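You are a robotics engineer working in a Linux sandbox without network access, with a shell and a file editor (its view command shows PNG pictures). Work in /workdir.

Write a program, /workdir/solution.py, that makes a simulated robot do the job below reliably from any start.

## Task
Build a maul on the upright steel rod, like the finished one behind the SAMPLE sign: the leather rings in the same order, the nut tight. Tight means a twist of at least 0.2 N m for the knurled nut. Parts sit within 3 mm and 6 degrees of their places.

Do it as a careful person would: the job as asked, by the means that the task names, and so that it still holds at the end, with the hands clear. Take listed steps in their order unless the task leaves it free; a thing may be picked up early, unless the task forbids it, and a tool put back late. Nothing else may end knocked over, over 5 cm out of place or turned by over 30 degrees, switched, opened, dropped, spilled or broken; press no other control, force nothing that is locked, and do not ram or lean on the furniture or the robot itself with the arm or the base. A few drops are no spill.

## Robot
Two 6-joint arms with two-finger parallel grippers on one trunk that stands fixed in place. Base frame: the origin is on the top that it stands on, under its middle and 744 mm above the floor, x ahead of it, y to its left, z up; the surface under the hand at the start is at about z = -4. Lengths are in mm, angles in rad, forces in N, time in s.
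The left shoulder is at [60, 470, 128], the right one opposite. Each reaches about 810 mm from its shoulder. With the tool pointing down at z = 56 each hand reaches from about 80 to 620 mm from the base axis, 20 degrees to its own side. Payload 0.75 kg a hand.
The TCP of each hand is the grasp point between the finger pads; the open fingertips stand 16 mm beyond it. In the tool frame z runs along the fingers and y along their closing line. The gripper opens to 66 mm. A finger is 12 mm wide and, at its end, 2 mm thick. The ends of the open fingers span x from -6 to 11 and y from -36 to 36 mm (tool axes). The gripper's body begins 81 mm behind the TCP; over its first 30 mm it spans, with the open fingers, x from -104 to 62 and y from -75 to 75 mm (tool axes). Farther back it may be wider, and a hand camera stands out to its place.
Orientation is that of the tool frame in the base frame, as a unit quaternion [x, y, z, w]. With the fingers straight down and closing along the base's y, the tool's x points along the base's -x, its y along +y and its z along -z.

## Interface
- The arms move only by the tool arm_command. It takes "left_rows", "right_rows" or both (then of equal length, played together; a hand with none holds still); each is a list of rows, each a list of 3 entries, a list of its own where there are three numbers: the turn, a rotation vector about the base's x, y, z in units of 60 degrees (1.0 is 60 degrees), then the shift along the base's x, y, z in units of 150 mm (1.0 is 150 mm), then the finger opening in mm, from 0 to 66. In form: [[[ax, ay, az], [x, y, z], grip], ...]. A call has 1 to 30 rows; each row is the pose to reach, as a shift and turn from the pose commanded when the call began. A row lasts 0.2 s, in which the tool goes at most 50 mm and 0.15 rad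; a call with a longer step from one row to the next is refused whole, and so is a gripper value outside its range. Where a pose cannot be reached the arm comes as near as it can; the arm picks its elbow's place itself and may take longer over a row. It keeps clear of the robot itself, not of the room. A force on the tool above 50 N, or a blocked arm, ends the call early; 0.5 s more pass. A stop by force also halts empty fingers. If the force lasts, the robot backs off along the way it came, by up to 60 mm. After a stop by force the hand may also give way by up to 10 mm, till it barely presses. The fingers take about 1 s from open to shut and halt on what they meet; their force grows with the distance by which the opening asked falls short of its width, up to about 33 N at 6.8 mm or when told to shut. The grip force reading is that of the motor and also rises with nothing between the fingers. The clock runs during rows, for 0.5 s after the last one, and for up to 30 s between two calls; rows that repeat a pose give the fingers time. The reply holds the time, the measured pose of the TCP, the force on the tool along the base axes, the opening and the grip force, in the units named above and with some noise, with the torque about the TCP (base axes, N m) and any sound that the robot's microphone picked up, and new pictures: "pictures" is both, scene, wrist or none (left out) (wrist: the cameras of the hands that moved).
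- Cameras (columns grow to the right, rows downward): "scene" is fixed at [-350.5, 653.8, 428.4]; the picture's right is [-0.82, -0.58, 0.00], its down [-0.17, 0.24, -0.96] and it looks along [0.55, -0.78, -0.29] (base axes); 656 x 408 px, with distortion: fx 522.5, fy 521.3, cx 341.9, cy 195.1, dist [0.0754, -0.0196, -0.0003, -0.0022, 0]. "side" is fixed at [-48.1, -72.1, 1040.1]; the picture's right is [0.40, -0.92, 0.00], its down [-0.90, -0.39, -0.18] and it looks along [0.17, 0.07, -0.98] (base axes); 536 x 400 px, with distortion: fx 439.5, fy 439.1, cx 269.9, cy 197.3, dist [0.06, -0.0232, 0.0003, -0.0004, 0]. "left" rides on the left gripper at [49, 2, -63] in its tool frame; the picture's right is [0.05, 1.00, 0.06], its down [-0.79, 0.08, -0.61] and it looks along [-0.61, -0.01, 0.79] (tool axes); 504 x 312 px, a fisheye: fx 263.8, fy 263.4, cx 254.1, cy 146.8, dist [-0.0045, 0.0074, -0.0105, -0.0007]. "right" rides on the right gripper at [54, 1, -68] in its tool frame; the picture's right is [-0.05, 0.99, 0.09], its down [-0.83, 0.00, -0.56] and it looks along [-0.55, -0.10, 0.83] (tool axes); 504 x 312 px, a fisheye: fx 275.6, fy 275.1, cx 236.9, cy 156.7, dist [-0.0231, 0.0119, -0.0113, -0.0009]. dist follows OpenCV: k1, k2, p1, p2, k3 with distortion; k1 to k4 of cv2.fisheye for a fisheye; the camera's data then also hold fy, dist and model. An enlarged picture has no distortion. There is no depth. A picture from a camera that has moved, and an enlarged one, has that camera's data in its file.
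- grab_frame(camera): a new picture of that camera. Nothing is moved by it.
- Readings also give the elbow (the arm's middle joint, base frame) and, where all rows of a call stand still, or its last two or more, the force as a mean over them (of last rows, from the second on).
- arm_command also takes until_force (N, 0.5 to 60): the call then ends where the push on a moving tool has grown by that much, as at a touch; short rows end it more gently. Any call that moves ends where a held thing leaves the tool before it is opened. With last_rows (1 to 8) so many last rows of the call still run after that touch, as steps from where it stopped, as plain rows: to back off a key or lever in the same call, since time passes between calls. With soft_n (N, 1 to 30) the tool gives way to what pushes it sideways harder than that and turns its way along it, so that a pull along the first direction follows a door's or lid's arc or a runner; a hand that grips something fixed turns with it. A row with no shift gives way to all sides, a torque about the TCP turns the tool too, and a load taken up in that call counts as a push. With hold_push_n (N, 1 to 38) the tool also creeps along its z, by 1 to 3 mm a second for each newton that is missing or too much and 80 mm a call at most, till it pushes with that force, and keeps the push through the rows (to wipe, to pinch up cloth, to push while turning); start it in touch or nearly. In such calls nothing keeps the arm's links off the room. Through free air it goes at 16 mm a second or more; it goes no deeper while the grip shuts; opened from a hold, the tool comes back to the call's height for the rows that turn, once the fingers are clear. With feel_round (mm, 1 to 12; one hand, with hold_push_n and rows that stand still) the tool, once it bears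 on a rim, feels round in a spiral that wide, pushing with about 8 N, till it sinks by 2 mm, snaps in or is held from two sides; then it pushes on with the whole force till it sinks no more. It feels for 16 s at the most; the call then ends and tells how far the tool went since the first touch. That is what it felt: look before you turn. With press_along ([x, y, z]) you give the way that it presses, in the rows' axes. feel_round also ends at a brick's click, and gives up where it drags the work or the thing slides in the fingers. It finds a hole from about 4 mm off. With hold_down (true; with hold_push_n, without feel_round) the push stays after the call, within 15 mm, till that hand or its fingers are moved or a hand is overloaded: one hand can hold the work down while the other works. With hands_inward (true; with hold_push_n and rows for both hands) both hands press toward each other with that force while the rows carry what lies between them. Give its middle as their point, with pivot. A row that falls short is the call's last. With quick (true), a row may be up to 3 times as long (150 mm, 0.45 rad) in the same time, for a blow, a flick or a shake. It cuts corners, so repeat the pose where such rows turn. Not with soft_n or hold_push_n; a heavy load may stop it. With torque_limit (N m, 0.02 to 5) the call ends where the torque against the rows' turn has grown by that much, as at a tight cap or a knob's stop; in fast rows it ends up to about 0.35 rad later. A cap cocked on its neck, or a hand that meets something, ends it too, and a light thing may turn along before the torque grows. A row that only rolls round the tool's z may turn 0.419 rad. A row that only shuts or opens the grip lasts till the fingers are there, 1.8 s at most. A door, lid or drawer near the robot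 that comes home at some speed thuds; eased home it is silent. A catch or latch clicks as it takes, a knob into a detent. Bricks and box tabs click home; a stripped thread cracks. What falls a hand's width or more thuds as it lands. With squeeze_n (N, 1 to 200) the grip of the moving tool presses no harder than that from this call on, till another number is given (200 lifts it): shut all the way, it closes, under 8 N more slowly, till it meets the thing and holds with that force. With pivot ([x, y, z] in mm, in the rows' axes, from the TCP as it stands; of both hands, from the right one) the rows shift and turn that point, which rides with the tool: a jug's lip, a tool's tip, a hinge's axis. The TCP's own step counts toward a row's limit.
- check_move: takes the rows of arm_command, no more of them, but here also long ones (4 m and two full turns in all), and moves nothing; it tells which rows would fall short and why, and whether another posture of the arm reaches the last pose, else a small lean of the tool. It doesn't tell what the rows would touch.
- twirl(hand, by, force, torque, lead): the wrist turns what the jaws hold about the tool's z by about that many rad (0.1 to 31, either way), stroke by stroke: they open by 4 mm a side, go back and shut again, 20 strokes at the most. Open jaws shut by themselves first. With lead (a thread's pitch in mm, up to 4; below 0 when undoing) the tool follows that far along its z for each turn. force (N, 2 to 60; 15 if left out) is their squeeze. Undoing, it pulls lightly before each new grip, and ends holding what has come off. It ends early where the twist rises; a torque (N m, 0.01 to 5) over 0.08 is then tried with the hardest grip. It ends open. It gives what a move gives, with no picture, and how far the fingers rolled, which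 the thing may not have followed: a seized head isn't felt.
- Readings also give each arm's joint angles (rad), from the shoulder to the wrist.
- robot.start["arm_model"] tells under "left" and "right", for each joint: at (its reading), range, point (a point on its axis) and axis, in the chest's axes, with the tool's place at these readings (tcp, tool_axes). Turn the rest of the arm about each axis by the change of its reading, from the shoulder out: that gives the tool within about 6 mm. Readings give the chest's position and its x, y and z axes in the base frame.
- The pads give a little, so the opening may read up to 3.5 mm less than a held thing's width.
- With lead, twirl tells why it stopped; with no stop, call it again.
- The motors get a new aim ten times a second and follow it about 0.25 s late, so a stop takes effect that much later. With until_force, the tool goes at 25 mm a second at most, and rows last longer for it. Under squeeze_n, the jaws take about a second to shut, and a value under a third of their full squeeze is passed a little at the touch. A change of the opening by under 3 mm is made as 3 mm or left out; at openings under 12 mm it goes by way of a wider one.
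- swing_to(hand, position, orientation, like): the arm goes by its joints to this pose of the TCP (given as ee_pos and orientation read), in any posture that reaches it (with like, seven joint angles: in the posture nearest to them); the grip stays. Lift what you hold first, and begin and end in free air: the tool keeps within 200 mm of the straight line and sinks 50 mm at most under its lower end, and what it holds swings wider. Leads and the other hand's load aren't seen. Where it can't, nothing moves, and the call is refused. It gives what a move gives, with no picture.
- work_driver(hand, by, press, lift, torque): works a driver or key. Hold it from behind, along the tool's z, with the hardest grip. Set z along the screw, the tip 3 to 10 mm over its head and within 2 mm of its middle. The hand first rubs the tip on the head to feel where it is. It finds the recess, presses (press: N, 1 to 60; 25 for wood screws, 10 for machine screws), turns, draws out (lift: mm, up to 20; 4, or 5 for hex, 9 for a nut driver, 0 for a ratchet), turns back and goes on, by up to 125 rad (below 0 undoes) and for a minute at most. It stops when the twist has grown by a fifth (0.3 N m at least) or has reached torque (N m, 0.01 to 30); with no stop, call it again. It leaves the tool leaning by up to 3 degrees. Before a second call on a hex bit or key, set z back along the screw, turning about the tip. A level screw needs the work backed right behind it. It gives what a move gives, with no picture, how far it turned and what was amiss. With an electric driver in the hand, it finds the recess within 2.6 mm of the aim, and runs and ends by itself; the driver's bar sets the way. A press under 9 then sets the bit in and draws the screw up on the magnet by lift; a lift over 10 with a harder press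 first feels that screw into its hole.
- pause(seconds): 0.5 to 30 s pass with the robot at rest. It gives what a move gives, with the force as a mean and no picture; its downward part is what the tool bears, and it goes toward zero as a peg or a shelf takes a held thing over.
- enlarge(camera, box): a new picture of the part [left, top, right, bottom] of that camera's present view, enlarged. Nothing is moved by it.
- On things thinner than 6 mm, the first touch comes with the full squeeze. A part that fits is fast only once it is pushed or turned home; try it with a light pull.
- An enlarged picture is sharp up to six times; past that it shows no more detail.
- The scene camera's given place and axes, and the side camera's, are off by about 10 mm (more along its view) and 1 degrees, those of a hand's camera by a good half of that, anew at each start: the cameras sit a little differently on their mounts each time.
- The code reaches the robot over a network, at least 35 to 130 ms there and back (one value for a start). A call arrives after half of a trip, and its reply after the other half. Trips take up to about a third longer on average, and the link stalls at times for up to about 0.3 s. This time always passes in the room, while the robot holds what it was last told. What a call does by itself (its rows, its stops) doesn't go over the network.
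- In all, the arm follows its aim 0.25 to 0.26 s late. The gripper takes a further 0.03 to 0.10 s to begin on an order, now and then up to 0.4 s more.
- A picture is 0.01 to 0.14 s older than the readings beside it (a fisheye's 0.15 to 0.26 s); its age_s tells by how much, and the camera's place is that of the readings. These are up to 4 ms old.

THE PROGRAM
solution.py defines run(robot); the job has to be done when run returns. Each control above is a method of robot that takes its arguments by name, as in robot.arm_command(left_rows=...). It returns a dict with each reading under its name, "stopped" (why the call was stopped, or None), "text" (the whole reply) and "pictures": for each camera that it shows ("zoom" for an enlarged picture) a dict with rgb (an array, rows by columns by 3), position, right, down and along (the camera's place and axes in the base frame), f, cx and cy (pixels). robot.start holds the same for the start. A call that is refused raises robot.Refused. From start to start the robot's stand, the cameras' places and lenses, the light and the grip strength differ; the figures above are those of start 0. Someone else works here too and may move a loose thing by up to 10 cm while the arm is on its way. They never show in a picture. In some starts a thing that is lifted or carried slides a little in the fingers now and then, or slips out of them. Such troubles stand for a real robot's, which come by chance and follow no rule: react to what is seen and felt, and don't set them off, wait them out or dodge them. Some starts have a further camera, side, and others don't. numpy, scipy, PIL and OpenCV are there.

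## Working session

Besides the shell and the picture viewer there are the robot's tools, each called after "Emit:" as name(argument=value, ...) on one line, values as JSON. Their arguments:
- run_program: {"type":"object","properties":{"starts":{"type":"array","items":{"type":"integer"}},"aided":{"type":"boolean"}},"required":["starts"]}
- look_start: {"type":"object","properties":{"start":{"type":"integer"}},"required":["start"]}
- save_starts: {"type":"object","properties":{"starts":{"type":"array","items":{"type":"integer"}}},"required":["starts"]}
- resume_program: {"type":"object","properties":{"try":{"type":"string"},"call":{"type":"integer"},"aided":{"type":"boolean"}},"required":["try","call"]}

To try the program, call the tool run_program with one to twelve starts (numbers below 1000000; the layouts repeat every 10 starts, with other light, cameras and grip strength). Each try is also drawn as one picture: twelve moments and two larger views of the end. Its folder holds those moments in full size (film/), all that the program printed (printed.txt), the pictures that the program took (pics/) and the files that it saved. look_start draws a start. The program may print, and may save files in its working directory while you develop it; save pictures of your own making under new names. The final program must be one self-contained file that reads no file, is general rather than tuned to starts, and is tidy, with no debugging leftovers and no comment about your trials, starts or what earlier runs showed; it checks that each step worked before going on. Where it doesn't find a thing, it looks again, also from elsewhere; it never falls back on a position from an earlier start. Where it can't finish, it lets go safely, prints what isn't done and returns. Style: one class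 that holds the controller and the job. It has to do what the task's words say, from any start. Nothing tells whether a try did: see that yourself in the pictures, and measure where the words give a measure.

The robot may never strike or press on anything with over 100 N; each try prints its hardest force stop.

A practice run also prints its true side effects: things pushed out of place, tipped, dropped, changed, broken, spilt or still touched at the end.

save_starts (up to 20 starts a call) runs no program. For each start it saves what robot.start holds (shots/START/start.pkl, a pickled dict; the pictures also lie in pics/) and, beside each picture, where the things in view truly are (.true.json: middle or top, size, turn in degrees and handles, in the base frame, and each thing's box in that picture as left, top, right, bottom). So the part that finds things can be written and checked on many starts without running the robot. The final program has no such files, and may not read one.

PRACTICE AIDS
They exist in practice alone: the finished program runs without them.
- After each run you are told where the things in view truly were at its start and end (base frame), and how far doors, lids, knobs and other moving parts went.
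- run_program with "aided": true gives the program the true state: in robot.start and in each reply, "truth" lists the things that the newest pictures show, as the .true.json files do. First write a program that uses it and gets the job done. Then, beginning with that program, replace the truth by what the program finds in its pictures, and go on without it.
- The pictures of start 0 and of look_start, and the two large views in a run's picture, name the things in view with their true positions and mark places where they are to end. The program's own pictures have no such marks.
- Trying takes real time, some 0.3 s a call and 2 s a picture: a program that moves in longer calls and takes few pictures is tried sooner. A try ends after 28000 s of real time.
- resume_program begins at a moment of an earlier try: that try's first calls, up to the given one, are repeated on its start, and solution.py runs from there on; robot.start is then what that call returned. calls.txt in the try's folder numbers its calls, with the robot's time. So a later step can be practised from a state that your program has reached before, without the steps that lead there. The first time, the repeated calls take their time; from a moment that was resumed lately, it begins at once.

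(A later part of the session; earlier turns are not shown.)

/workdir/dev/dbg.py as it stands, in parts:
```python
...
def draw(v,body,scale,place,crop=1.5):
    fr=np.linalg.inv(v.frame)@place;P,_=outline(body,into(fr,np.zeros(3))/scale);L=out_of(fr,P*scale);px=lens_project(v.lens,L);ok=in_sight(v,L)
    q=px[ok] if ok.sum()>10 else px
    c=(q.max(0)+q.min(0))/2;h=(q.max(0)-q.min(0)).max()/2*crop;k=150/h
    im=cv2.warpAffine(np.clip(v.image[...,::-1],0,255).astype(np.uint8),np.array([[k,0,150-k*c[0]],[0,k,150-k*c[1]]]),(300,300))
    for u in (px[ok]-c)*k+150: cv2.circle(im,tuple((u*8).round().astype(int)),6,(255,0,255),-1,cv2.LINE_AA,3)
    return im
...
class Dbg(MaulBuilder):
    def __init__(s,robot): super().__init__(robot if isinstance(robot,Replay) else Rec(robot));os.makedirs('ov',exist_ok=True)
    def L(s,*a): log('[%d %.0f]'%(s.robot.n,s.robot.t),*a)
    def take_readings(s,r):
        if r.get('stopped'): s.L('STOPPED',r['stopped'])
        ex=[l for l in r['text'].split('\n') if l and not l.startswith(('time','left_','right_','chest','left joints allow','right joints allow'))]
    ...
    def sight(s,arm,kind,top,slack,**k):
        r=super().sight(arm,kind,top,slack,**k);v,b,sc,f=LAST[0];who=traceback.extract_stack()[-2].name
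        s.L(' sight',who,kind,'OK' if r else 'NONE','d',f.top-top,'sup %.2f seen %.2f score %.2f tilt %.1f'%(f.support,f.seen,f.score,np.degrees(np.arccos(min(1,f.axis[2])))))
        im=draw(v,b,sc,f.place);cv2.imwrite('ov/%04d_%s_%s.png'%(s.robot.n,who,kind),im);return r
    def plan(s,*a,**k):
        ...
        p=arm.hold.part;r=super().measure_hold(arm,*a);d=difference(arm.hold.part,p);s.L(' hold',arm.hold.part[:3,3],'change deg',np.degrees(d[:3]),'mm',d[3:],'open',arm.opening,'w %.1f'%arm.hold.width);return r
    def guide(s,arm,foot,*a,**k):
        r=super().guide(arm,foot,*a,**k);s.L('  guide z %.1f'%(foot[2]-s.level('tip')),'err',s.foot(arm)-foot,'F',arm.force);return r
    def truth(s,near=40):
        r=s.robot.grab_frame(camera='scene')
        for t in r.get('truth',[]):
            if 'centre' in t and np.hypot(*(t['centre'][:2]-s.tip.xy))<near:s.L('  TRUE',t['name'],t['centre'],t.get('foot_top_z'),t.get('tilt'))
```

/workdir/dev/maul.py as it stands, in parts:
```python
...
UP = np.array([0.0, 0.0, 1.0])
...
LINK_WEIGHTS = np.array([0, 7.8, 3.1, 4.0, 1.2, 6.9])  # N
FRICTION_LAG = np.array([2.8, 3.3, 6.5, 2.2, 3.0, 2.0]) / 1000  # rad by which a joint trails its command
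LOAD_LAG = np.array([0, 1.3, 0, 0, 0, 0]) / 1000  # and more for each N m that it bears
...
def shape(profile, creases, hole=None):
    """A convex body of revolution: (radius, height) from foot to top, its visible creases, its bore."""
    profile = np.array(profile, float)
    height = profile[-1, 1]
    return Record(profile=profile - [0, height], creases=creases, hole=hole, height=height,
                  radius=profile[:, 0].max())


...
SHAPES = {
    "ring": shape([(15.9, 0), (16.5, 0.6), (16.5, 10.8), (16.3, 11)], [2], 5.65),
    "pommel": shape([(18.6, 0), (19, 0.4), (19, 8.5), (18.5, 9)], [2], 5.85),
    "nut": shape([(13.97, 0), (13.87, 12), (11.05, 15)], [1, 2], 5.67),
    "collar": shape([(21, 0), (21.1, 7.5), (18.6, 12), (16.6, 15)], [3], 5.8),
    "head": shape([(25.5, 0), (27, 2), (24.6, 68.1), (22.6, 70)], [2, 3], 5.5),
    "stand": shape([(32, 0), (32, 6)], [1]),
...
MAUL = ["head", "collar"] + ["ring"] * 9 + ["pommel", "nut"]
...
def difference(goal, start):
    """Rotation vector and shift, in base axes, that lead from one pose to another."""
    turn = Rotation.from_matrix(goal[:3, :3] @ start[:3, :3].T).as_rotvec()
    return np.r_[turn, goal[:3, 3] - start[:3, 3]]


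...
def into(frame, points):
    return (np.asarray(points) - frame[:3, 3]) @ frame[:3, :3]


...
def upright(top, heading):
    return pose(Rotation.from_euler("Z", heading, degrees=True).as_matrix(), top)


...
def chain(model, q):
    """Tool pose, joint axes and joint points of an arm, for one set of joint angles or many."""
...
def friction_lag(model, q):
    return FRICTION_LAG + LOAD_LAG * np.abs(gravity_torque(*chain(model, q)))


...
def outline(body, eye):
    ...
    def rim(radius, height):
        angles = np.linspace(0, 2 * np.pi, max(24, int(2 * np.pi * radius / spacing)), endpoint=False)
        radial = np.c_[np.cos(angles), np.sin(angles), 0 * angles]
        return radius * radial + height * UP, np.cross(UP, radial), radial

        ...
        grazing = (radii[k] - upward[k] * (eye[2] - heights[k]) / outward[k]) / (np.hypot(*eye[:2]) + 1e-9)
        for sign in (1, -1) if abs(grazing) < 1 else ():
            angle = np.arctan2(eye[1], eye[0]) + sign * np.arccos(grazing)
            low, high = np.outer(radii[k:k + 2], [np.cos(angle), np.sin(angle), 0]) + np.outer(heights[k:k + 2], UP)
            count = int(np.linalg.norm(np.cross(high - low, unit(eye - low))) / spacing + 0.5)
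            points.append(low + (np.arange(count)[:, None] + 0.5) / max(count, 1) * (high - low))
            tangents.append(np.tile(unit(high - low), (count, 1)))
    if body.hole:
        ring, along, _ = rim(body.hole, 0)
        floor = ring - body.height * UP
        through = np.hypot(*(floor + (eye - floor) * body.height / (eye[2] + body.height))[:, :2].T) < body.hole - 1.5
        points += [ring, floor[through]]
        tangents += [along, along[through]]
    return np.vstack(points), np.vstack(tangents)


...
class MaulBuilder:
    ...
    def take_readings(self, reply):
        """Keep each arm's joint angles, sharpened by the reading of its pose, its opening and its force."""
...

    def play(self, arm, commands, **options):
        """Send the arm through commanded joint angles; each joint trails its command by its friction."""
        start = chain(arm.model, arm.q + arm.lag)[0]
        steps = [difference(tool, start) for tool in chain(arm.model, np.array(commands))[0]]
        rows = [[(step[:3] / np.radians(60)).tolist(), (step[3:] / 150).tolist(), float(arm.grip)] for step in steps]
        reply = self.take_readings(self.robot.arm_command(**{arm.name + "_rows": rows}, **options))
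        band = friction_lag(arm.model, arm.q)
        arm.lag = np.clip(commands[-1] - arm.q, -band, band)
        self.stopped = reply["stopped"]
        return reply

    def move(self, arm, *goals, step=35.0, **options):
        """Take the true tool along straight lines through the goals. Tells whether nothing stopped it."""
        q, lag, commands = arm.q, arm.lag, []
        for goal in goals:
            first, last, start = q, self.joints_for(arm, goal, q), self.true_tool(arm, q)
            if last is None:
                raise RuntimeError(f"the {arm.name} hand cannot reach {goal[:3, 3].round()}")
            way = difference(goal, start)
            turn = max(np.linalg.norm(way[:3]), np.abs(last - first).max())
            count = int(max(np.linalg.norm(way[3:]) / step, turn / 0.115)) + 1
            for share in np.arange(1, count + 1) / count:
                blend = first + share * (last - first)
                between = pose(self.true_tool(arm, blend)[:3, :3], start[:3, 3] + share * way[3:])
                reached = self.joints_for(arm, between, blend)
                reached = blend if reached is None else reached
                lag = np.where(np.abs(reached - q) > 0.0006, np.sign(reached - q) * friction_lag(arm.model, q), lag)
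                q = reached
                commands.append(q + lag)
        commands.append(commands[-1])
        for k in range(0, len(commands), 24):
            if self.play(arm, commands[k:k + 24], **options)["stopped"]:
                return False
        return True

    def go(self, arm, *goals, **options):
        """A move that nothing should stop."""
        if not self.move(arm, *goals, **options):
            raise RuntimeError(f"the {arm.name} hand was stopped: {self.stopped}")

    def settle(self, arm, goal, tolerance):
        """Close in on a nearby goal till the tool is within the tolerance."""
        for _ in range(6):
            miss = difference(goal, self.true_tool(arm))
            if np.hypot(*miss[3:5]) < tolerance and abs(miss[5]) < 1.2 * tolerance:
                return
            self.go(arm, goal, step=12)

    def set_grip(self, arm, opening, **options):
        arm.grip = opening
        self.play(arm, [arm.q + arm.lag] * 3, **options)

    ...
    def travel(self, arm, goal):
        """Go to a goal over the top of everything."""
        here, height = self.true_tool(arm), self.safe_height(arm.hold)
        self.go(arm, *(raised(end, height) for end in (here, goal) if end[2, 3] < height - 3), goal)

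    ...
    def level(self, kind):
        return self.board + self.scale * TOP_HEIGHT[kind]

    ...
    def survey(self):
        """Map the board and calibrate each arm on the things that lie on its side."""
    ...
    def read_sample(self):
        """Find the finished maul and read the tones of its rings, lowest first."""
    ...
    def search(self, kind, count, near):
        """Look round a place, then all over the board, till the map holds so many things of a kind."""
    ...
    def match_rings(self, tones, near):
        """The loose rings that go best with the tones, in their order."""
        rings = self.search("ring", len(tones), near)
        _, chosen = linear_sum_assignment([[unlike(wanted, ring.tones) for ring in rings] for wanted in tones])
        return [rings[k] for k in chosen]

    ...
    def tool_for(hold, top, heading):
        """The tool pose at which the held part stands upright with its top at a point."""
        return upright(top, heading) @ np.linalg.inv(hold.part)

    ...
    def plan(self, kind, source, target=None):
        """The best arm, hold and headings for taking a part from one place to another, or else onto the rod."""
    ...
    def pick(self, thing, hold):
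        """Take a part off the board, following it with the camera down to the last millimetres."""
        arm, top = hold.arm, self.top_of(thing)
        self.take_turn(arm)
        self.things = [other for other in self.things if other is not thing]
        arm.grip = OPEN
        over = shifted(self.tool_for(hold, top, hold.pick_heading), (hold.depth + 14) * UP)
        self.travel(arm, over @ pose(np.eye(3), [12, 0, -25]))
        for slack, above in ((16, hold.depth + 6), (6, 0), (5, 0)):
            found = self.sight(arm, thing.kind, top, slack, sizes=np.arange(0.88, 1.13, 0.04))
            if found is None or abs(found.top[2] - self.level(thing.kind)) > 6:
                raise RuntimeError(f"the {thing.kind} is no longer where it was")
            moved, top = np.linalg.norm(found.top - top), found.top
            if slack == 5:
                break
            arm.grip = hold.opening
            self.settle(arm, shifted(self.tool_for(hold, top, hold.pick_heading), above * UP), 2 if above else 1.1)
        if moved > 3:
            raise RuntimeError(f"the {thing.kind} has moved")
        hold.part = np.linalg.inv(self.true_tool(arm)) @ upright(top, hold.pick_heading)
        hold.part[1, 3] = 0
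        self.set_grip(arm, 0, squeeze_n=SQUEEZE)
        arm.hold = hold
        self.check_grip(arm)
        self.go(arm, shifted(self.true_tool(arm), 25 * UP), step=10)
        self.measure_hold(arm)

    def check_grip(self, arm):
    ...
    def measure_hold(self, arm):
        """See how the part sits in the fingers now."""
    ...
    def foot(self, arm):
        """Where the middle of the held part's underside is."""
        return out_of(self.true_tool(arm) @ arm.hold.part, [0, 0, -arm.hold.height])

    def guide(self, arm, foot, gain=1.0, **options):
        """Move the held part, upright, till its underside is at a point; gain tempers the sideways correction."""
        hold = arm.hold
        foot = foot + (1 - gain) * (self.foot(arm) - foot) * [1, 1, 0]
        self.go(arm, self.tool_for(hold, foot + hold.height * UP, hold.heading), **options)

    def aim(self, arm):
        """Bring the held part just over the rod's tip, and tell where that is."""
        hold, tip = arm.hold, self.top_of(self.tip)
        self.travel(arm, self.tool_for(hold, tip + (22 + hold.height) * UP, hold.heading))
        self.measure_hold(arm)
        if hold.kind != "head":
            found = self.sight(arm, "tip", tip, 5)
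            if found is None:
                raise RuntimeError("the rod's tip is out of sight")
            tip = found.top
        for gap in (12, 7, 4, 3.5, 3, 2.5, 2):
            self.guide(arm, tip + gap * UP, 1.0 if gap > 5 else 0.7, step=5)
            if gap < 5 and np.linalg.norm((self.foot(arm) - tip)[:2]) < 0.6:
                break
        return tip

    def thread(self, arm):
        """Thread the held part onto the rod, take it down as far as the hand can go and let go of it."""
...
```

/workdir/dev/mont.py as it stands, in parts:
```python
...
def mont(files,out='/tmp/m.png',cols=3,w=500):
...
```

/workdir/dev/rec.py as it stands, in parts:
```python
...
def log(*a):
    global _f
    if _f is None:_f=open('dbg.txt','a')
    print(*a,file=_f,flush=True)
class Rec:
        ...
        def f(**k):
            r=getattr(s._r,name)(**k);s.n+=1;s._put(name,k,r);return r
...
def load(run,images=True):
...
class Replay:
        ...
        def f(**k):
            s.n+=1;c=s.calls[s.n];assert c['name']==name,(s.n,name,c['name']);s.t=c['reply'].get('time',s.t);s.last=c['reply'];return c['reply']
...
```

```bash
cd /workdir && cat runs/010_start0/dbg.txt | cut -c1-420
```

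```text
[22 10] scan left h1.36 r1.43 r1.41 n1.32 r1.41 r1.47 r1.25 r1.30 r1.30 s1.32 things 10
[43 17] scan left r1.38 r1.36 r1.42 c1.45 r1.39 h1.37 r1.41 r1.30 n1.27 r1.34 s1.31 r1.23 things 13
[59 26] scan left r1.41 r1.41 r1.41 r1.37 r1.30 r1.17 r1.43 things 13
[76 32] scan left r1.41 c1.36 r1.40 p1.25 r1.25 r1.29 r1.29 s1.32 things 14
[93 38] scan left r1.42 r1.38 n1.34 r1.45 r1.34 r1.19 r1.27 s1.34 things 14
[111 44] scan left p1.23 r1.39 r1.40 r1.40 r1.27 r1.28 r1.33 s1.35 c1.34 things 14
[113 49]  sight find_tip tip OK d [-1.43 -2.17  1.1 ] sup 0.95 seen 1.00 score 0.44 tilt 0.0
[115 52]  sight find_tip tip OK d [-1.03  1.81 -0.11] sup 0.92 seen 1.00 score 0.57 tilt 0.0
[117 57]  sight find_tip tip OK d [ 0.43  0.04 -0.84] sup 0.92 seen 1.00 score 0.49 tilt 0.0
[119 59]  sight find_tip tip OK d [ 0.77 -0.04 -1.08] sup 0.81 seen 1.00 score 0.51 tilt 0.0
[121 63]  sight find_tip tip OK d [-0.58 -0.01 -0.29] sup 0.95 seen 1.00 score 0.58 tilt 0.0
[123 66]  sight find_tip tip OK d [ 0.18 -0.06 -0.58] sup 0.84 seen 1.00 score 0.58 tilt 0.0
[147 72] scan right r1.36 r1.36 r1.41 r1.43 r1.43 r1.40 n1.32 c1.35 p1.32 r1.39 r1.34 r1.35 s1.34 things 13
[167 78] scan right r1.42 r1.44 r1.38 r1.42 r1.48 r1.44 r1.36 r1.35 r1.33 s1.38 p1.39 things 13
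[186 85] scan right r1.40 r1.42 r1.45 r1.43 r1.44 r1.42 r1.34 r1.35 r1.34 s1.35 things 13
[204 91] scan right r1.40 r1.41 r1.44 r1.47 r1.44 r1.45 r1.41 r1.37 s1.37 things 13
[206 96]  sight find_tip tip OK d [1.67 1.63 1.29] sup 0.93 seen 1.00 score 0.50 tilt 0.0
[208 100]  sight find_tip tip OK d [ 2.08 -0.32  0.23] sup 0.80 seen 1.00 score 0.48 tilt 0.0
[210 104]  sight find_tip tip OK d [-0.77 -0.43 -0.73] sup 0.92 seen 1.00 score 0.58 tilt 0.0
[212 107]  sight find_tip tip OK d [-0.23 -0.   -0.7 ] sup 0.89 seen 1.00 score 0.58 tilt 0.0
[214 111]  sight find_tip tip OK d [0.5  0.24 0.35] sup 0.88 seen 1.00 score 0.54 tilt 0.0
[216 114]  sight find_tip tip OK d [-0.1  -0.08 -0.82] sup 0.89 seen 1.00 score 0.54 tilt 0.0
[217 118] board 5.3 scale 1.0505 tip [132.29  26.31] ring(230,171)x4 ring(280,106)x4 ring(306,233)x3 collar(55,-151)x3 ring(174,271)x4 ring(225,258)x4 ring(154,214)x4 ring(295,172)x4 pommel(80,-80)x2 stand(133,27)x9 head(139,-192)x2 ring(207,119)x4 ring(139,129)x6 nut(141,-119)x3
[217 118] left err [ 0.98 -0.09 -0.66 -2.88 -0.11  0.13] lat med/max 0.19 1.63 tip lat [0.93 0.07 0.09 0.17 0.31 0.23] range [0.68 0.25 0.34 0.77 0.22 0.31]
[217 118] right err [ 0.64  0.89 -0.52 -3.8   1.91  0.95] lat med/max 0.21 0.53 tip lat [0.35 0.11 0.15 0.12 0.47 0.44] range [0.66 0.35 0.29 0.21 0.02 0.34]
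[219 125]  sight read_sample nut OK d [-1.11  0.18  0.39] sup 0.89 seen 1.00 score 0.50 tilt 0.0
[222 127]  sight read_sample nut OK d [-0.69  1.26  0.29] sup 0.90 seen 1.00 score 0.48 tilt 0.0
[225 130]  sight read_sample nut OK d [-0.11  1.68  0.65] sup 0.82 seen 1.00 score 0.51 tilt 0.0
[226 130] sample [272.92 -77.3 ] [0.14 0.23 3.31] [0.66 0.69 3.76] [0.27 0.42 4.61] [0.27 0.41 4.62] [0.67 0.74 3.76] [0.13 0.21 3.25] [0.66 0.74 3.75] [0.66 0.72 3.74] [0.13 0.2  3.2 ]
[226 130] [array([139., 129.]), array([174., 271.]), array([306., 233.]), array([154., 214.]), array([280., 106.]), array([295., 172.]), array([230., 171.]), array([225., 258.]), array([207., 119.])]
[226 130] plan head [ 138.89 -192.06] ('right', 74, 82, 'lean 30 merit 17.8') 0.6s
[229 138]  sight pick head OK d [-1.31 -1.63 -0.43] sup 0.90 seen 0.88 score 0.63 tilt 0.0
[230 140]  settle 1 [-0.23 -0.38 -1.58] F [-0.4 -2.5 -0.6]
[231 140]  sight pick head OK d [-0.02  0.23 -0.26] sup 0.95 seen 0.84 score 0.54 tilt 0.0
[232 141]  settle 1 [-0.34  0.07 -0.26] F [-0.4  0.5  3.1]
[233 141]  sight pick head OK d [-0.04 -0.2  -0.01] sup 0.98 seen 0.89 score 0.48 tilt 0.0
[236 144]  sight measure_hold head OK d [ 0.06 -0.09  0.62] sup 0.90 seen 0.78 score 0.42 tilt 0.4
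[236 144]  hold [-6.23 -0.08 -0.48] change deg [ 0.31 -0.46 -0.18] mm [-0.25 -0.08 -0.58] open 52.2 w 52.8
[238 148]  sight measure_hold head OK d [-0.03 -0.01 -0.01] sup 0.86 seen 0.78 score 0.41 tilt 0.4
[238 148]  hold [-6.21 -0.05 -0.47] change deg [ 0.    0.05 -0.  ] mm [0.01 0.03 0.  ] open 52.2 w 52.8
[239 149]   guide z 12.0 err [-0.21  5.69 -8.02] F [1.2 7.8 2.3]
[240 150]   guide z 7.0 err [0.31 0.47 1.28] F [1.3 7.7 1.5]
[241 151]   guide z 4.0 err [ 0.18 -0.05 -0.27] F [1.4 7.2 2.3]
[242 154]   guide z -8.0 err [ 0.21 -0.36  0.28] F [0.7 6.9 3.1]
[243 155]   guide z -25.2 err [ 0.16 -1.12  0.02] F [1.9 7.5 2.4]
[244 157]   guide z -42.4 err [-0.29 -1.55 -2.75] F [0.7 7.  1.4]
[245 158]   guide z -59.6 err [-0.87 -3.78 -2.45] F [1.  3.7 1.5]
[246 160]   guide z -76.9 err [-1.63 -5.04 -2.76] F [-0.4  2.8  1.7]
[247 161]   guide z -94.1 err [-0.88 -5.55 -1.22] F [0.3 0.7 0.5]
[248 163]   guide z -111.3 err [-0.91 -4.65 -3.48] F [0.4 0.5 1.5]
[249 164]   guide z -128.5 err [-1.5  -3.66 -4.87] F [0.1 0.3 1.7]
[250 165]   guide z -145.7 err [-1.01 -4.6  -4.19] F [-0.2  1.1  0.8]
[251 167]   guide z -162.9 err [-0.19 -4.78 -3.92] F [0.3 0.5 1.6]
[253 168]   TRUE maul head [135.0, 26.0, 51.0] [14.0, 87.0] 0
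[253 168]   TRUE maul rod [134.0, 27.0, 118.0] [5.0, 231.0] 0
[253 168] plan collar [  54.91 -151.34] ('right', 61, 82, 'lean 30 merit 14.9') 0.6s
[255 173]  sight pick collar OK d [-3.6  -0.29 -0.71] sup 0.97 seen 1.00 score 0.61 tilt 0.0
[257 176]  settle 2 [-0.38  1.04  0.67] F [ 0.6 -2.9 -0.2]
[258 176]  sight pick collar OK d [ 0.05 -0.3  -0.05] sup 0.95 seen 1.00 score 0.65 tilt 0.0
[260 178]  settle 2 [-0.36  0.32 -0.43] F [-1.   4.6 -1.1]
[261 178]  sight pick collar OK d [-0.67 -0.46 -0.67] sup 0.93 seen 1.00 score 0.55 tilt 0.0
[264 181]  sight measure_hold collar OK d [ 0.1  -0.15  0.35] sup 0.90 seen 0.88 score 0.54 tilt 0.9
[264 181]  hold [-1.88 -0.16  5.71] change deg [ 0.17  0.04 -0.1 ] mm [-0.1  -0.16 -0.34] open 43.5 w 44.2
[266 185]  sight measure_hold collar OK d [-0.    0.   -0.01] sup 0.94 seen 0.88 score 0.47 tilt 1.1
[266 185]  hold [-1.88 -0.15  5.71] change deg [-0.07  0.07  0.04] mm [0.   0.   0.01] open 43.5 w 44.2
[267 185]  sight aim tip OK d [ 0.53  0.4  -0.18] sup 0.63 seen 1.00 score 0.37 tilt 0.0
[268 186]   guide z 11.8 err [ 0.83  4.38 -8.03] F [1.8 6.9 1.5]
[269 188]   guide z 6.8 err [ 0.88  0.02 -1.11] F [1.8 7.4 1. ]
[270 188]   guide z 3.8 err [ 0.2   0.1  -0.53] F [ 1.5  7.6 -0.3]
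[271 191]   guide z -8.2 err [-0.27 -0.27  0.23] F [0.7 6.9 0.7]
[272 192]   guide z -25.6 err [-0.22 -0.62  0.15] F [0.6 1.  0. ]
[273 194]   guide z -43.0 err [-0.29 -1.93  0.21] F [0.6 1.7 1.7]
[274 196]   guide z -60.4 err [-1.03 -2.37 -4.1 ] F [ 0.3  0.  -0.6]
[275 197]   guide z -77.8 err [-0.99 -2.62 -3.71] F [-0.2  0.6 -0.3]
[276 198]   guide z -95.2 err [-0.42 -3.56 -2.94] F [-0.4  1.8  1.4]
[277 200]   guide z -112.7 err [ 0.07 -3.56 -3.69] F [0.5 1.1 1.6]
[279 201]   TRUE maul head [134.0, 27.0, 51.0] [14.0, 87.0] 0
[279 201]   TRUE brass collar [135.0, 27.0, 95.0] [87.0, 103.0] 0
[279 201]   TRUE maul rod [135.0, 27.0, 118.0] [5.0, 231.0] 0
[279 201] plan ring [138.94 128.91] ('left', -92, -81, 'lean 30 merit 15.5') 0.6s
[282 210]  sight pick ring OK d [ 0.6  -0.9  -0.09] sup 0.80 seen 1.00 score 0.68 tilt 0.0
[284 212]  settle 2 [-1.26 -0.71 -0.28] F [-1.5  2.5  1.1]
[285 212]  sight pick ring OK d [ 0.04 -0.3   0.34] sup 0.76 seen 1.00 score 0.65 tilt 0.0
[287 214]  settle 2 [-0.27 -0.12 -0.72] F [ 0.7 -3.8 -1.5]
[288 214]  sight pick ring OK d [-0.04 -0.36  0.26] sup 0.68 seen 1.00 score 0.57 tilt 0.0
[291 218]  sight measure_hold ring OK d [0.11 0.61 0.8 ] sup 0.71 seen 0.72 score 0.52 tilt 1.5
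[291 218]  hold [-1.06  0.1   8.17] change deg [-0.28  1.22  0.17] mm [ 0.13  0.1  -0.99] open 33.5 w 34.7
[293 221]  sight measure_hold ring OK d [ 0.15 -0.01 -0.02] sup 0.74 seen 0.71 score 0.47 tilt 0.6
[293 221]  hold [-1.08  0.24  8.2 ] change deg [ 0.2  -0.01 -0.12] mm [-0.02  0.14  0.04] open 33.5 w 34.7
[294 221]  sight aim tip OK d [ 0.28  0.06 -0.54] sup 0.91 seen 1.00 score 0.62 tilt 0.0
[295 222]   guide z 11.5 err [ 0.62 -2.86 -3.05] F [ 0.5 -3.9  1.6]
[296 223]   guide z 6.5 err [-2.1  -0.48 -0.16] F [ 1.  -5.1  2. ]
[297 224]   guide z 3.5 err [-0.73 -0.11 -1.1 ] F [ 0.5 -0.5  1.8]
[298 225]   guide z 3.0 err [ 0.24 -0.18 -0.98] F [ 0.   2.7 -1.5]
[299 228]   guide z -8.5 err [ 0.05 -2.95  9.77] F [ 0.7 -1.4 12.7]
[301 229]  sight measure_hold ring OK d [-0.05  0.09  0.05] sup 0.68 seen 0.71 score 0.46 tilt 1.1
[301 229]  hold [-1.03  0.21  8.12] change deg [ 0.17  0.15 -0.1 ] mm [ 0.06 -0.03 -0.09] open 33.5 w 34.7
[302 229]  sight aim tip OK d [ 0.37  0.15 -0.14] sup 0.79 seen 1.00 score 0.53 tilt 0.0
[303 230]   guide z 11.9 err [-1.13 -0.19 -2.08] F [ 1.4 -4.2  1.7]
[304 231]   guide z 6.9 err [ 0.07 -0.81 -1.49] F [ 0.7 -5.3  2.4]
[305 232]   guide z 3.9 err [ 0.1   0.38 -0.83] F [ 0.4 -3.9  0.8]
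[306 234]   guide z -8.1 err [-0.52  0.94  0.23] F [ 0.4 -5.1  2.4]
[307 236]   guide z -25.2 err [-0.13  1.64 -0.75] F [-0.3 -0.7  1.2]
[308 237]   guide z -42.3 err [-0.1   1.45 -1.03] F [ 0.5 -0.1  2. ]
[309 239]   guide z -59.4 err [ 0.88  2.36 -1.16] F [ 0.3 -0.7  1.9]
[310 241]   guide z -76.5 err [-0.77  1.89 -4.  ] F [-0.4  0.4  2. ]
[311 242]   guide z -93.6 err [ 0.54  2.64 -3.47] F [0.5 0.3 2.3]
[312 243]   guide z -110.7 err [-1.37  3.76 -4.15] F [ 0.3 -1.2  2.1]
[314 245]   TRUE maul head [134.0, 27.0, 51.0] [14.0, 87.0] 0
[314 245]   TRUE brass collar [135.0, 27.0, 95.0] [87.0, 103.0] 0
[314 245]   TRUE black leather ring [135.0, 27.0, 109.0] [103.0, 115.0] 0
[314 245]   TRUE maul rod [134.0, 27.0, 118.0] [5.0, 231.0] 0
[314 245] plan ring [173.83 271.3 ] ('left', -45, -81, 'lean 30 merit 17.8') 0.5s
[316 250]  sight pick ring OK d [-0.03 -0.08  0.41] sup 0.75 seen 1.00 score 0.69 tilt 0.0
[317 252]  settle 1 [ 1.01  0.42 -0.47] F [-2.3  1.9  0.6]
[318 252]  sight pick ring OK d [ 0.25 -1.59  0.7 ] sup 0.83 seen 1.00 score 0.62 tilt 0.0
[319 253]  settle 1 [-0.16  0.18 -0.48] F [-0.8 -0.5  1.5]
[320 253]  sight pick ring OK d [0.01 0.39 0.16] sup 0.78 seen 1.00 score 0.62 tilt 0.0
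[323 256]  sight measure_hold ring OK d [-0.32  0.53  1.37] sup 0.69 seen 0.71 score 0.54 tilt 1.1
[323 256]  hold [-0.98  0.14  7.84] change deg [ 0.08  1.   -0.04] mm [-0.17  0.14 -1.48] open 33.5 w 34.7
[325 260]  sight measure_hold ring OK d [ 0.16 -1.35 -0.9 ] sup 0.65 seen 0.74 score 0.51 tilt 0.4
[325 260]  hold [-1.71  0.08  9.29] change deg [ 0.04 -1.54 -0.03] mm [-0.73 -0.06  1.45] open 33.5 w 34.7
[326 260]  sight aim tip OK d [ 0.27  0.02 -0.37] sup 0.90 seen 1.00 score 0.65 tilt 0.0
[327 261]   guide z 11.6 err [-0.67 -2.77 -0.17] F [-0.6 -2.8  2. ]
[328 262]   guide z 6.6 err [-0.38 -1.18 -2.21] F [ 1.3 -4.8  1.9]
[329 263]   guide z 3.6 err [ 2.29 -0.55 -2.26] F [ 1.3 -4.1  3.3]
[330 264]   guide z 3.1 err [ 1.15 -0.7  -1.25] F [ 0.  -1.2 -1.6]
[331 265]   guide z 2.6 err [ 0.87 -0.43 -0.49] F [-0.1 -0.8 -2.3]
[332 266]   guide z 2.1 err [0.99 1.09 1.17] F [ 0.1 -2.8 -0.8]
[333 267]   guide z 1.6 err [0.2  0.74 1.13] F [-0.5  0.9  1.4]
[334 270]   guide z -8.4 err [-0.87  0.43 -0.76] F [ 0.4 -0.5  1.5]
[335 271]   guide z -25.6 err [-1.04  1.01 -1.28] F [ 0.4 -0.1  0.5]
[336 273]   guide z -42.8 err [-0.73  0.63  0.27] F [-0.2  0.6  2. ]
[337 274]   guide z -60.1 err [-0.67  0.7  -1.41] F [ 0.9 -1.   3.1]
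[338 276]   guide z -77.3 err [-0.74  1.27 -2.56] F [ 0.  -0.4  2. ]
[339 277]   guide z -94.5 err [-0.51  1.52 -1.89] F [ 0.5 -0.6  3. ]
[340 279]   guide z -111.8 err [-0.1   2.26 -1.34] F [-0.4 -1.3  1.9]
[342 280]   TRUE maul head [134.0, 27.0, 51.0] [14.0, 87.0] 0
[342 280]   TRUE brass collar [135.0, 27.0, 95.0] [87.0, 103.0] 0
[342 280]   TRUE black leather ring [135.0, 27.0, 109.0] [103.0, 115.0] 0
[342 280]   TRUE tan leather ring [135.0, 26.0, 121.0] [115.0, 127.0] 0
[342 280]   TRUE maul rod [134.0, 27.0, 118.0] [5.0, 231.0] 0
```

```bash
cd /workdir && python3 dev/mont.py 6 320 $(ls runs/010_start0/ov/*.png | sed -n '6p;13p;18,19p;23,24p;26,40p')
```

```text
(no output)
```

View /tmp/m.png

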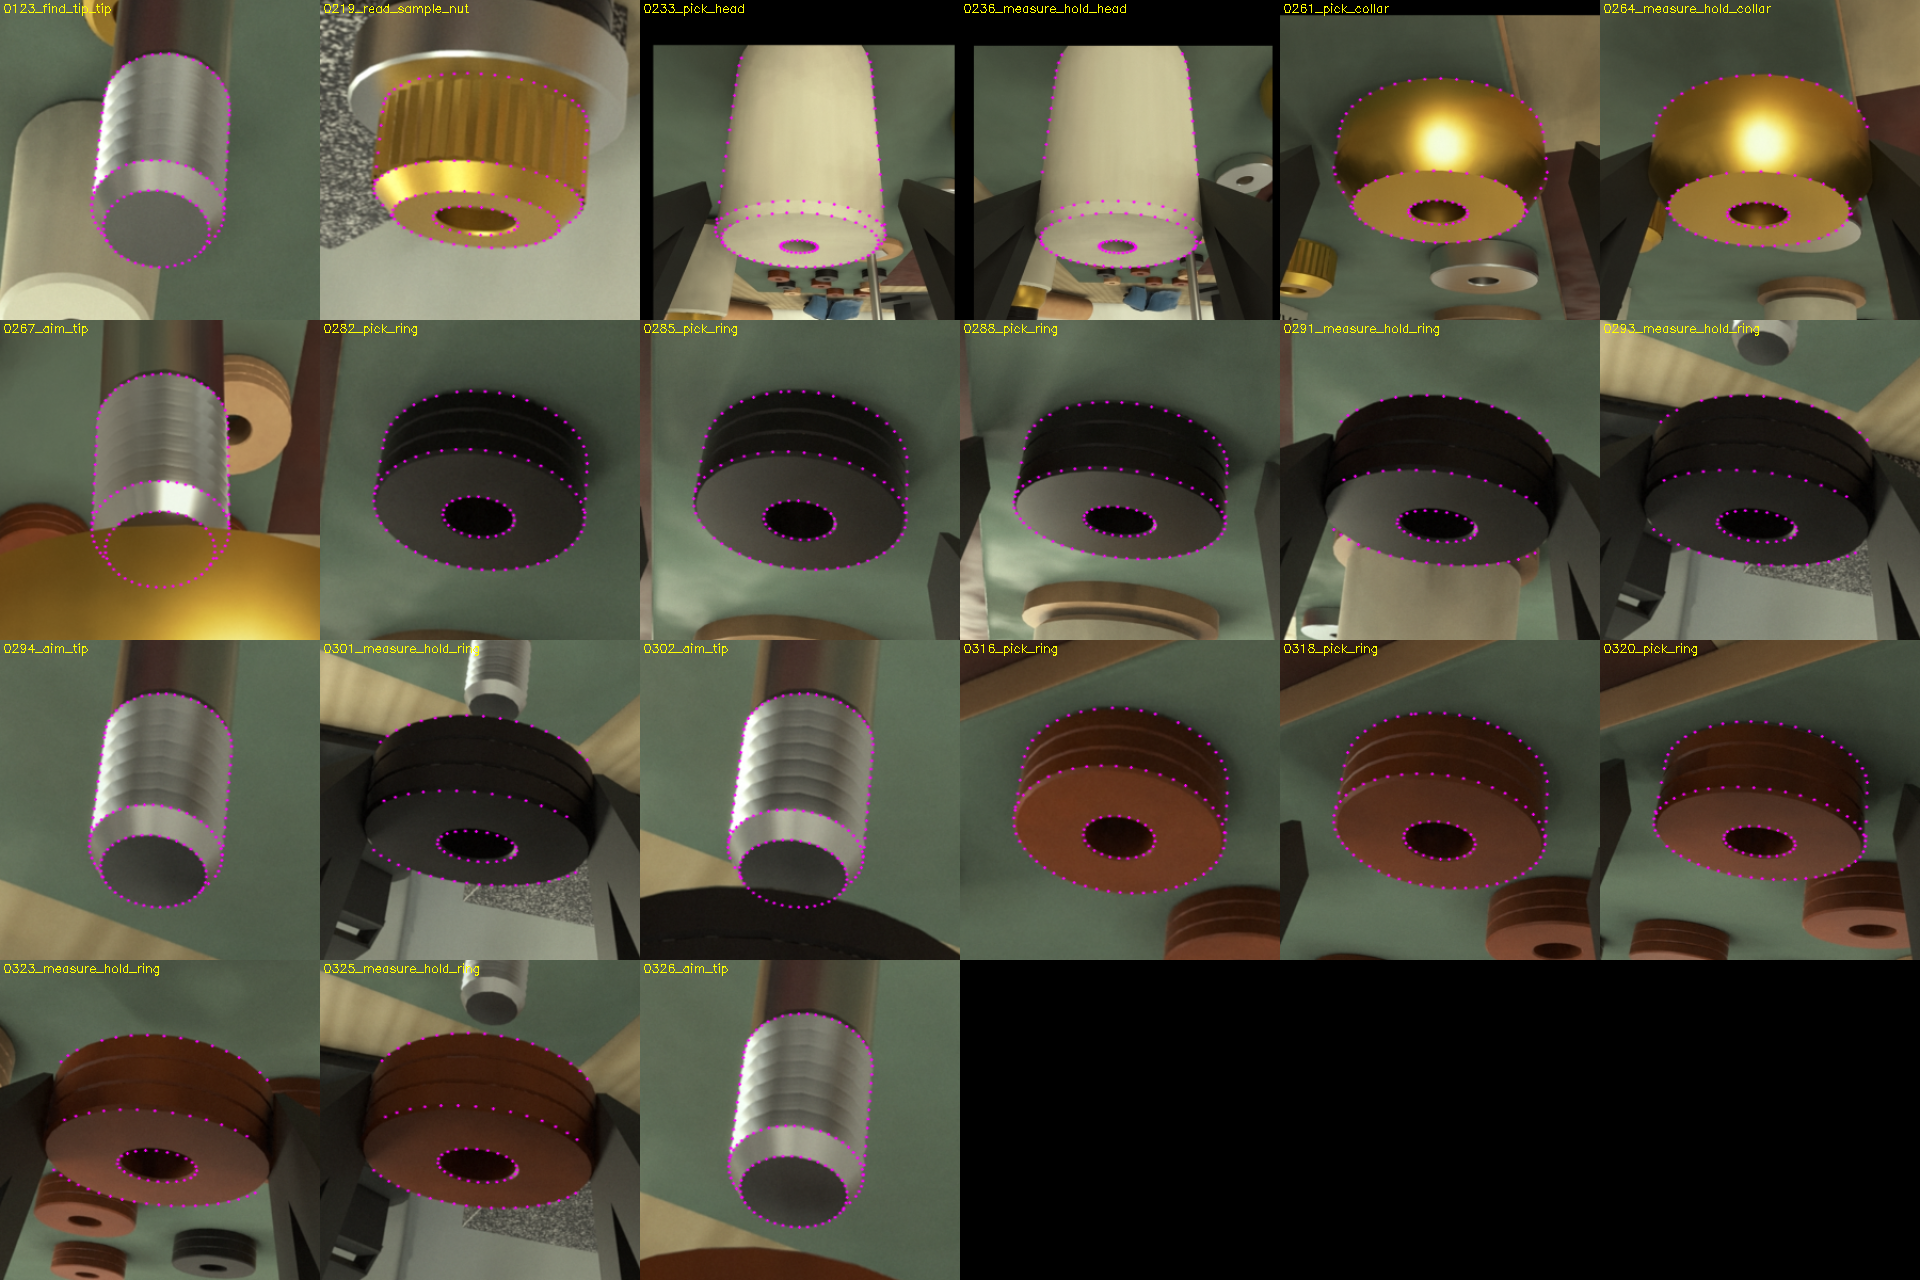

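```bash
cd /workdir && cat > dev/ringres.py <<'EOF'
import sys; sys.path.insert(0,'/workdir/dev')
from maul import *
from rec import *
from mont import *
C=load(sys.argv[1],False)
ims=[]
for n in map(int,sys.argv[2:]):
    p=C[n]['reply']['pictures']['zoom'];im=cv2.imread(p['file']).astype(float)
    im=(255*(im/255)**.55).astype(np.uint8)[120:400,70:440];ims.append(cv2.resize(im,None,fx=2.5,fy=2.5,interpolation=cv2.INTER_CUBIC))
mont(ims,cols=2,w=925)
EOF
python3 dev/ringres.py runs/010_start0 288 293 320 323
```

```text
(no output)
```

View /tmp/m.png

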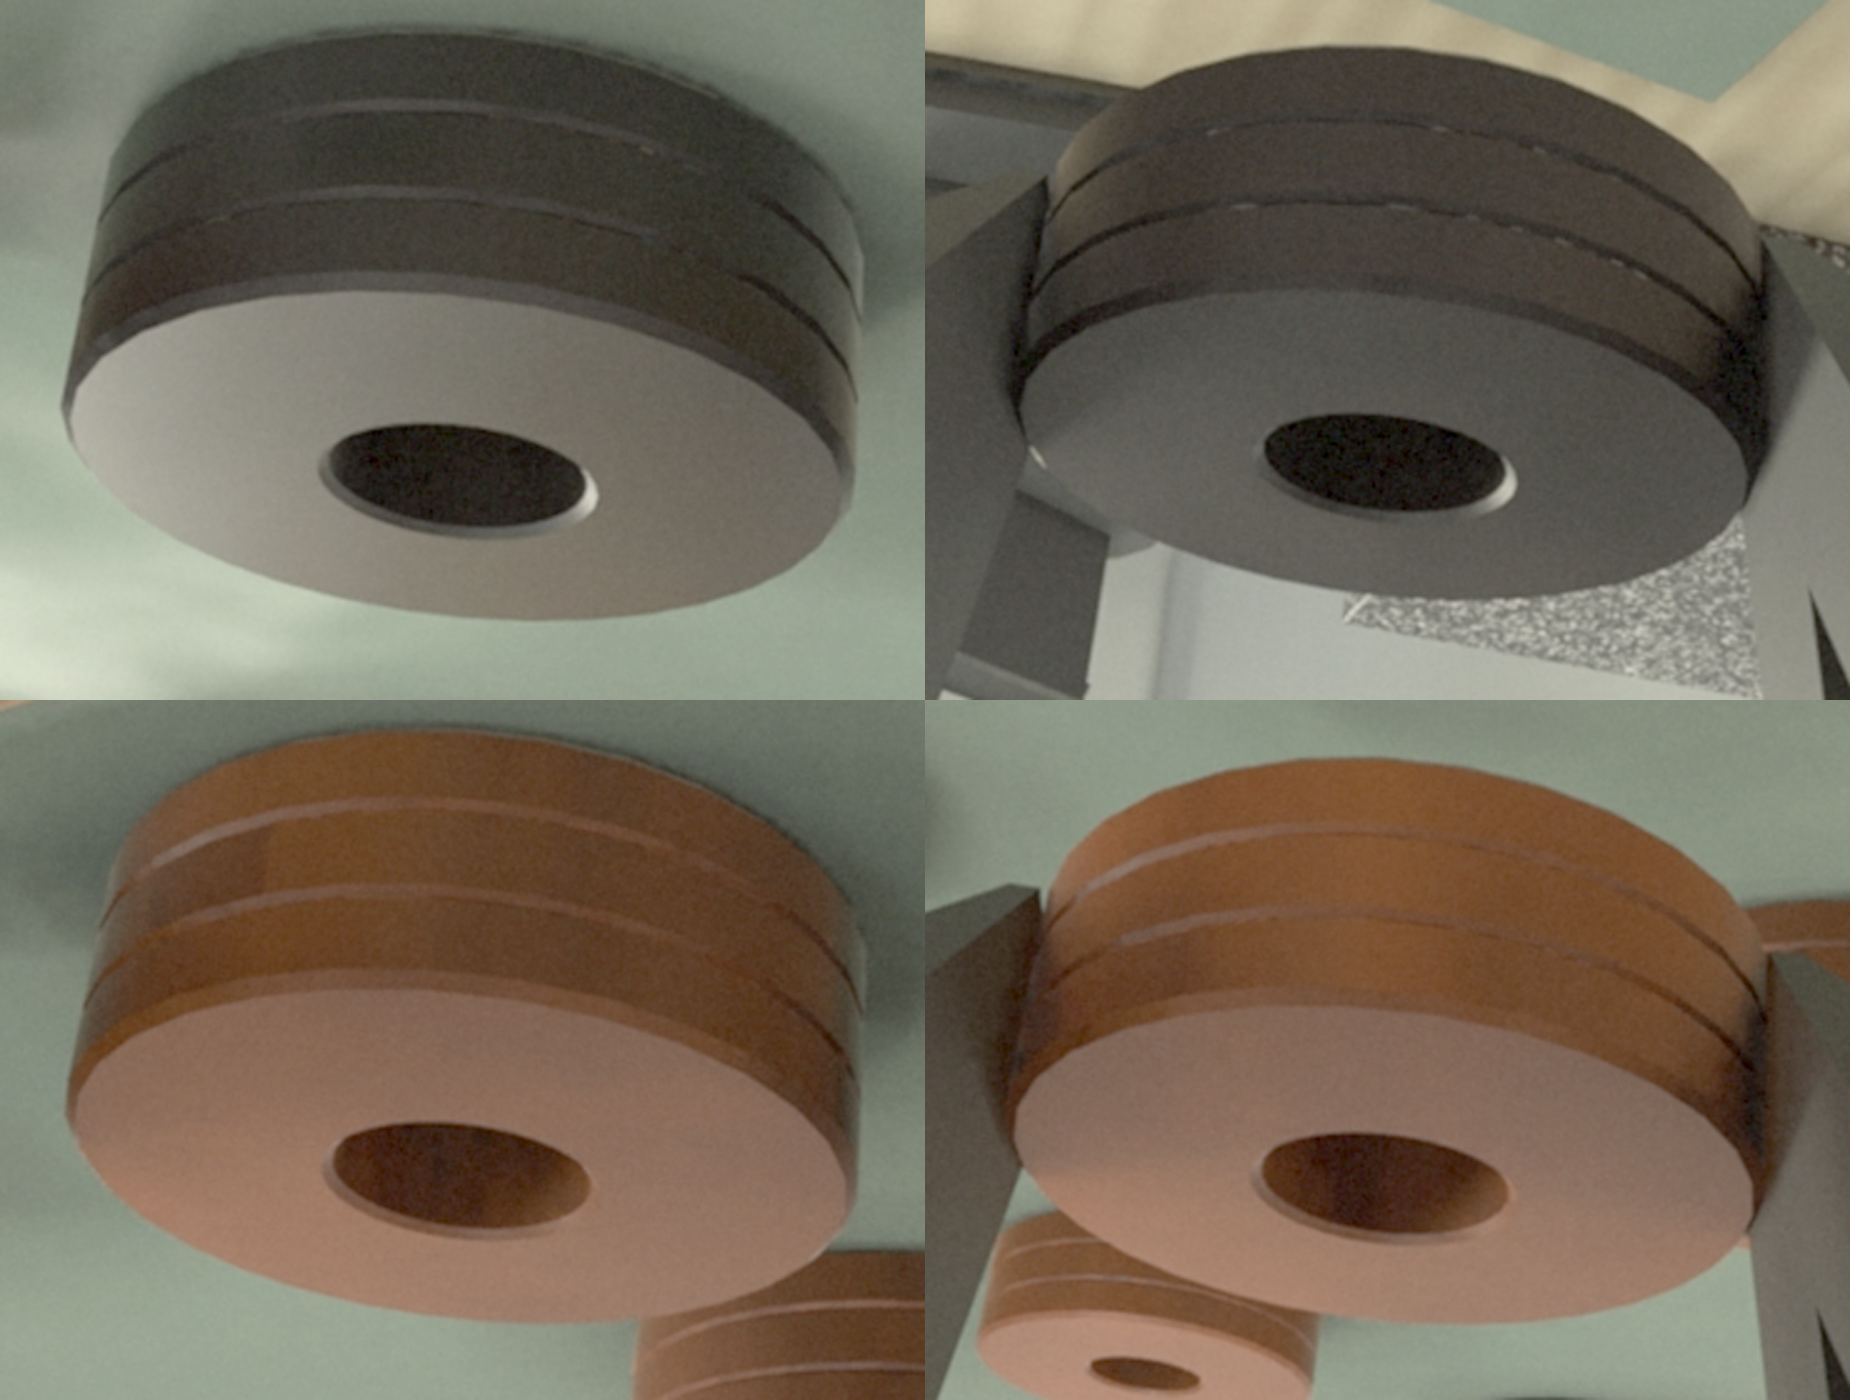

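```bash
cd /workdir && cat > dev/ed.py <<'EOF'
class Ed:
    def __init__(s,f='/workdir/dev/maul.py'): s.f=f;s.s=open(f).read()
    def rep(s,a,b):
        assert s.s.count(a)==1,(s.s.count(a),a)
        s.s=s.s.replace(a,b)
    def between(s,a,b,new):
        assert s.s.count(a)==1,(s.s.count(a),a)
        i=s.s.index(a);j=s.s.index(b,i+1) if b else len(s.s);s.s=s.s[:i]+new+s.s[j:]
    def __enter__(s): return s
    def __exit__(s,t,*a):
        if t is None: open(s.f,'w').write(s.s)
EOF
cd dev && python3 - <<'EOF'
from ed import Ed
with Ed() as e:
    e.between('    def play(self','    def move(self','''    def play(self, arm, course, **options):
        """Send the arm along a course of joint angles, each with the lag by which friction holds the joints back."""
        start = chain(arm.model, arm.q + arm.lag)[0]
        steps = [difference(tool, start) for tool in chain(arm.model, np.sum(course, 1))[0]]
        rows = [[(step[:3] / np.radians(60)).tolist(), (step[3:] / 150).tolist(), float(arm.grip)] for step in steps]
        reply = self.take_readings(self.robot.arm_command(**{arm.name + "_rows": rows}, **options))
        arm.lag = course[-1][1]
        if reply["stopped"]:
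            raise RuntimeError(f"the {arm.name} hand was stopped: {reply['stopped']}")

''')
    e.rep('''through the goals. Tells whether nothing stopped it."""
        q, lag, commands = arm.q, arm.lag, []''','''through the goals."""
        q, lag, course = arm.q, arm.lag, []''')
    e.between('''                lag = np.where(np.abs(reached - q) > 0.0006''','    def settle(','''                lag = np.where(np.abs(reached - turned) > 0.001, np.sign(reached - turned) * friction_lag(arm.model, q), lag)
                q, turned = reached, np.where(np.abs(reached - turned) > 0.001, reached, turned)
                course.append((q, lag))
        course.append(course[-1])
        for part in np.array_split(course, len(course) // 25 + 1):
            self.play(arm, part, **options)

''')
    e.rep("q, lag, course = arm.q, arm.lag, []","q, turned, lag, course = arm.q, arm.q, arm.lag, []")
    e.s=e.s.replace('self.go(','self.move(')
    e.rep('[arm.q + arm.lag] * 3','[(arm.q, arm.lag)] * 3')
    e.rep('[2.8, 3.3, 6.5, 2.2, 3.0, 2.0]','[2.2, 3.3, 6.0, 1.6, 2.6, 1.5]')
    e.rep('''shape([(15.9, 0), (16.5, 0.6), (16.5, 10.8), (16.3, 11)], [2], 5.65)''','''shape([(16, 0), (16.5, 0.5), (16.5, 10.5), (16, 11)], [3], (5.45, 0.5))''')
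    e.rep('[2], 5.85)','[3], (5.5, 0.5))');e.rep('[1, 2], 5.67)','[1, 2], (5.3, 0.6))');e.rep('[3], 5.8)','[3], (5.5, 0.5))');e.rep('[2, 3], 5.5)','[2, 3], (5.5, 0.3))')
    e.rep('its visible creases, its bore."""','its visible creases, its bore and chamfer."""')
    e.between('''        ring, along, _ = rim(body.hole, 0)''','''    return np.vstack(points), np.vstack(tangents)''','''        bore, chamfer = body.hole
        floor, along, radial = rim(bore, -body.height)
        through = np.hypot(*(floor + (eye - floor) * body.height / (eye[2] + body.height))[:, :2].T) < bore - 1.5
        facing = eye[2] + bore > radial @ eye
        points += [np.where(facing[:, None], bore * radial - chamfer * UP, (bore + chamfer) * radial), floor[through]]
        tangents += [along, along[through]]
''')
    e.between('''        self.travel(arm, self.tool_for(hold, tip + (22''','''        self.measure_hold(arm)
        if hold.kind''','''        eye = into(hold.part, arm.mount[:3, 3]) + hold.height * UP
        hidden = 7 - eye[0] + (eye[0] + self.scale * SHAPES[hold.kind].radius) * (1 + 22 / eye[2])
        aside = upright(np.zeros(3), hold.heading)[:3, 0] * max(0, hidden) * (hold.kind != "head")
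        self.travel(arm, self.tool_for(hold, tip + aside + (24 + hold.height) * UP, hold.heading))
''')
with Ed('dbg.py') as e:
    e.rep("        im=draw(v,b,sc,f.place);","        pickle.dump(dict(n=s.robot.n,who=who,kind=kind,frame=v.frame,fingers=v.fingers,arm=arm.name,top=top,found=f.place,scale=sc,level=s.level(kind),k=k,slack=slack),open('sights.pkl','ab'))\n        im=draw(v,b,sc,f.place);")
    e.between("    def guide(","    def truth(",'''    def guide(s,arm,foot,*a,**k):
        try: return super().guide(arm,foot,*a,**k)
        finally:
            e=s.foot(arm)-foot;s.G.append('%.0f:(%.1f %.1f %.1f|%.0f)'%(foot[2]-s.level('tip'),*e,arm.force[2]))
    G=[]
''')
    e.rep("    def L(s,*a): log(","""    def L(s,*a):
        if s.G: log('     guide',*s.G);s.G.clear()
        log(""")
EOF
cd .. && cat > solution.py <<'EOF'
import sys; sys.path.insert(0,'/workdir/dev')
from dbg import *
def run(robot):
    b=Dbg(robot)
    try:
        b.survey();tones=b.read_sample();rings=b.match_rings(tones,b.stand.xy);b.L([r.xy.round() for r in rings])
        for kind in MAUL[:-1]:
            th=rings.pop(0) if kind=='ring' else b.search(kind,1,b.stand.xy)[0]
            h=b.plan(kind,th.xy);b.pick(th,h);b.thread(h.arm);b.built+=1
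        b.truth()
        th=b.search('nut',1,b.stand.xy)[0];h=b.plan('nut',th.xy);b.pick(th,h);a=h.arm
        tip=b.aim(a);r=b.robot;b.robot=None;b.overviews=[];pickle.dump((b,tip),open('state.pkl','wb'));b.robot=r;b.L('saved')
        for d in (0,2,4,6,8): b.guide(a,tip-d*UP,.7,step=1)
        b.truth()
        for i in range(10):
            r=b.take_readings(b.robot.twirl(hand=a.name,by=2*np.pi,force=15,torque=.35,lead=1.5));b.L('twirl',b.foot(a)-tip,a.force,a.opening,a.q[5],[ (t['centre'],t['foot_top_z'],t['yaw'],t['tilt']) for t in b.robot.grab_frame(camera=a.name)['truth'] if 'nut' in t['name']])
            if r['stopped'] or 'rose' in r['text']:break
    except Exception: b.L(traceback.format_exc())
EOF
```

```text
(no output)
```

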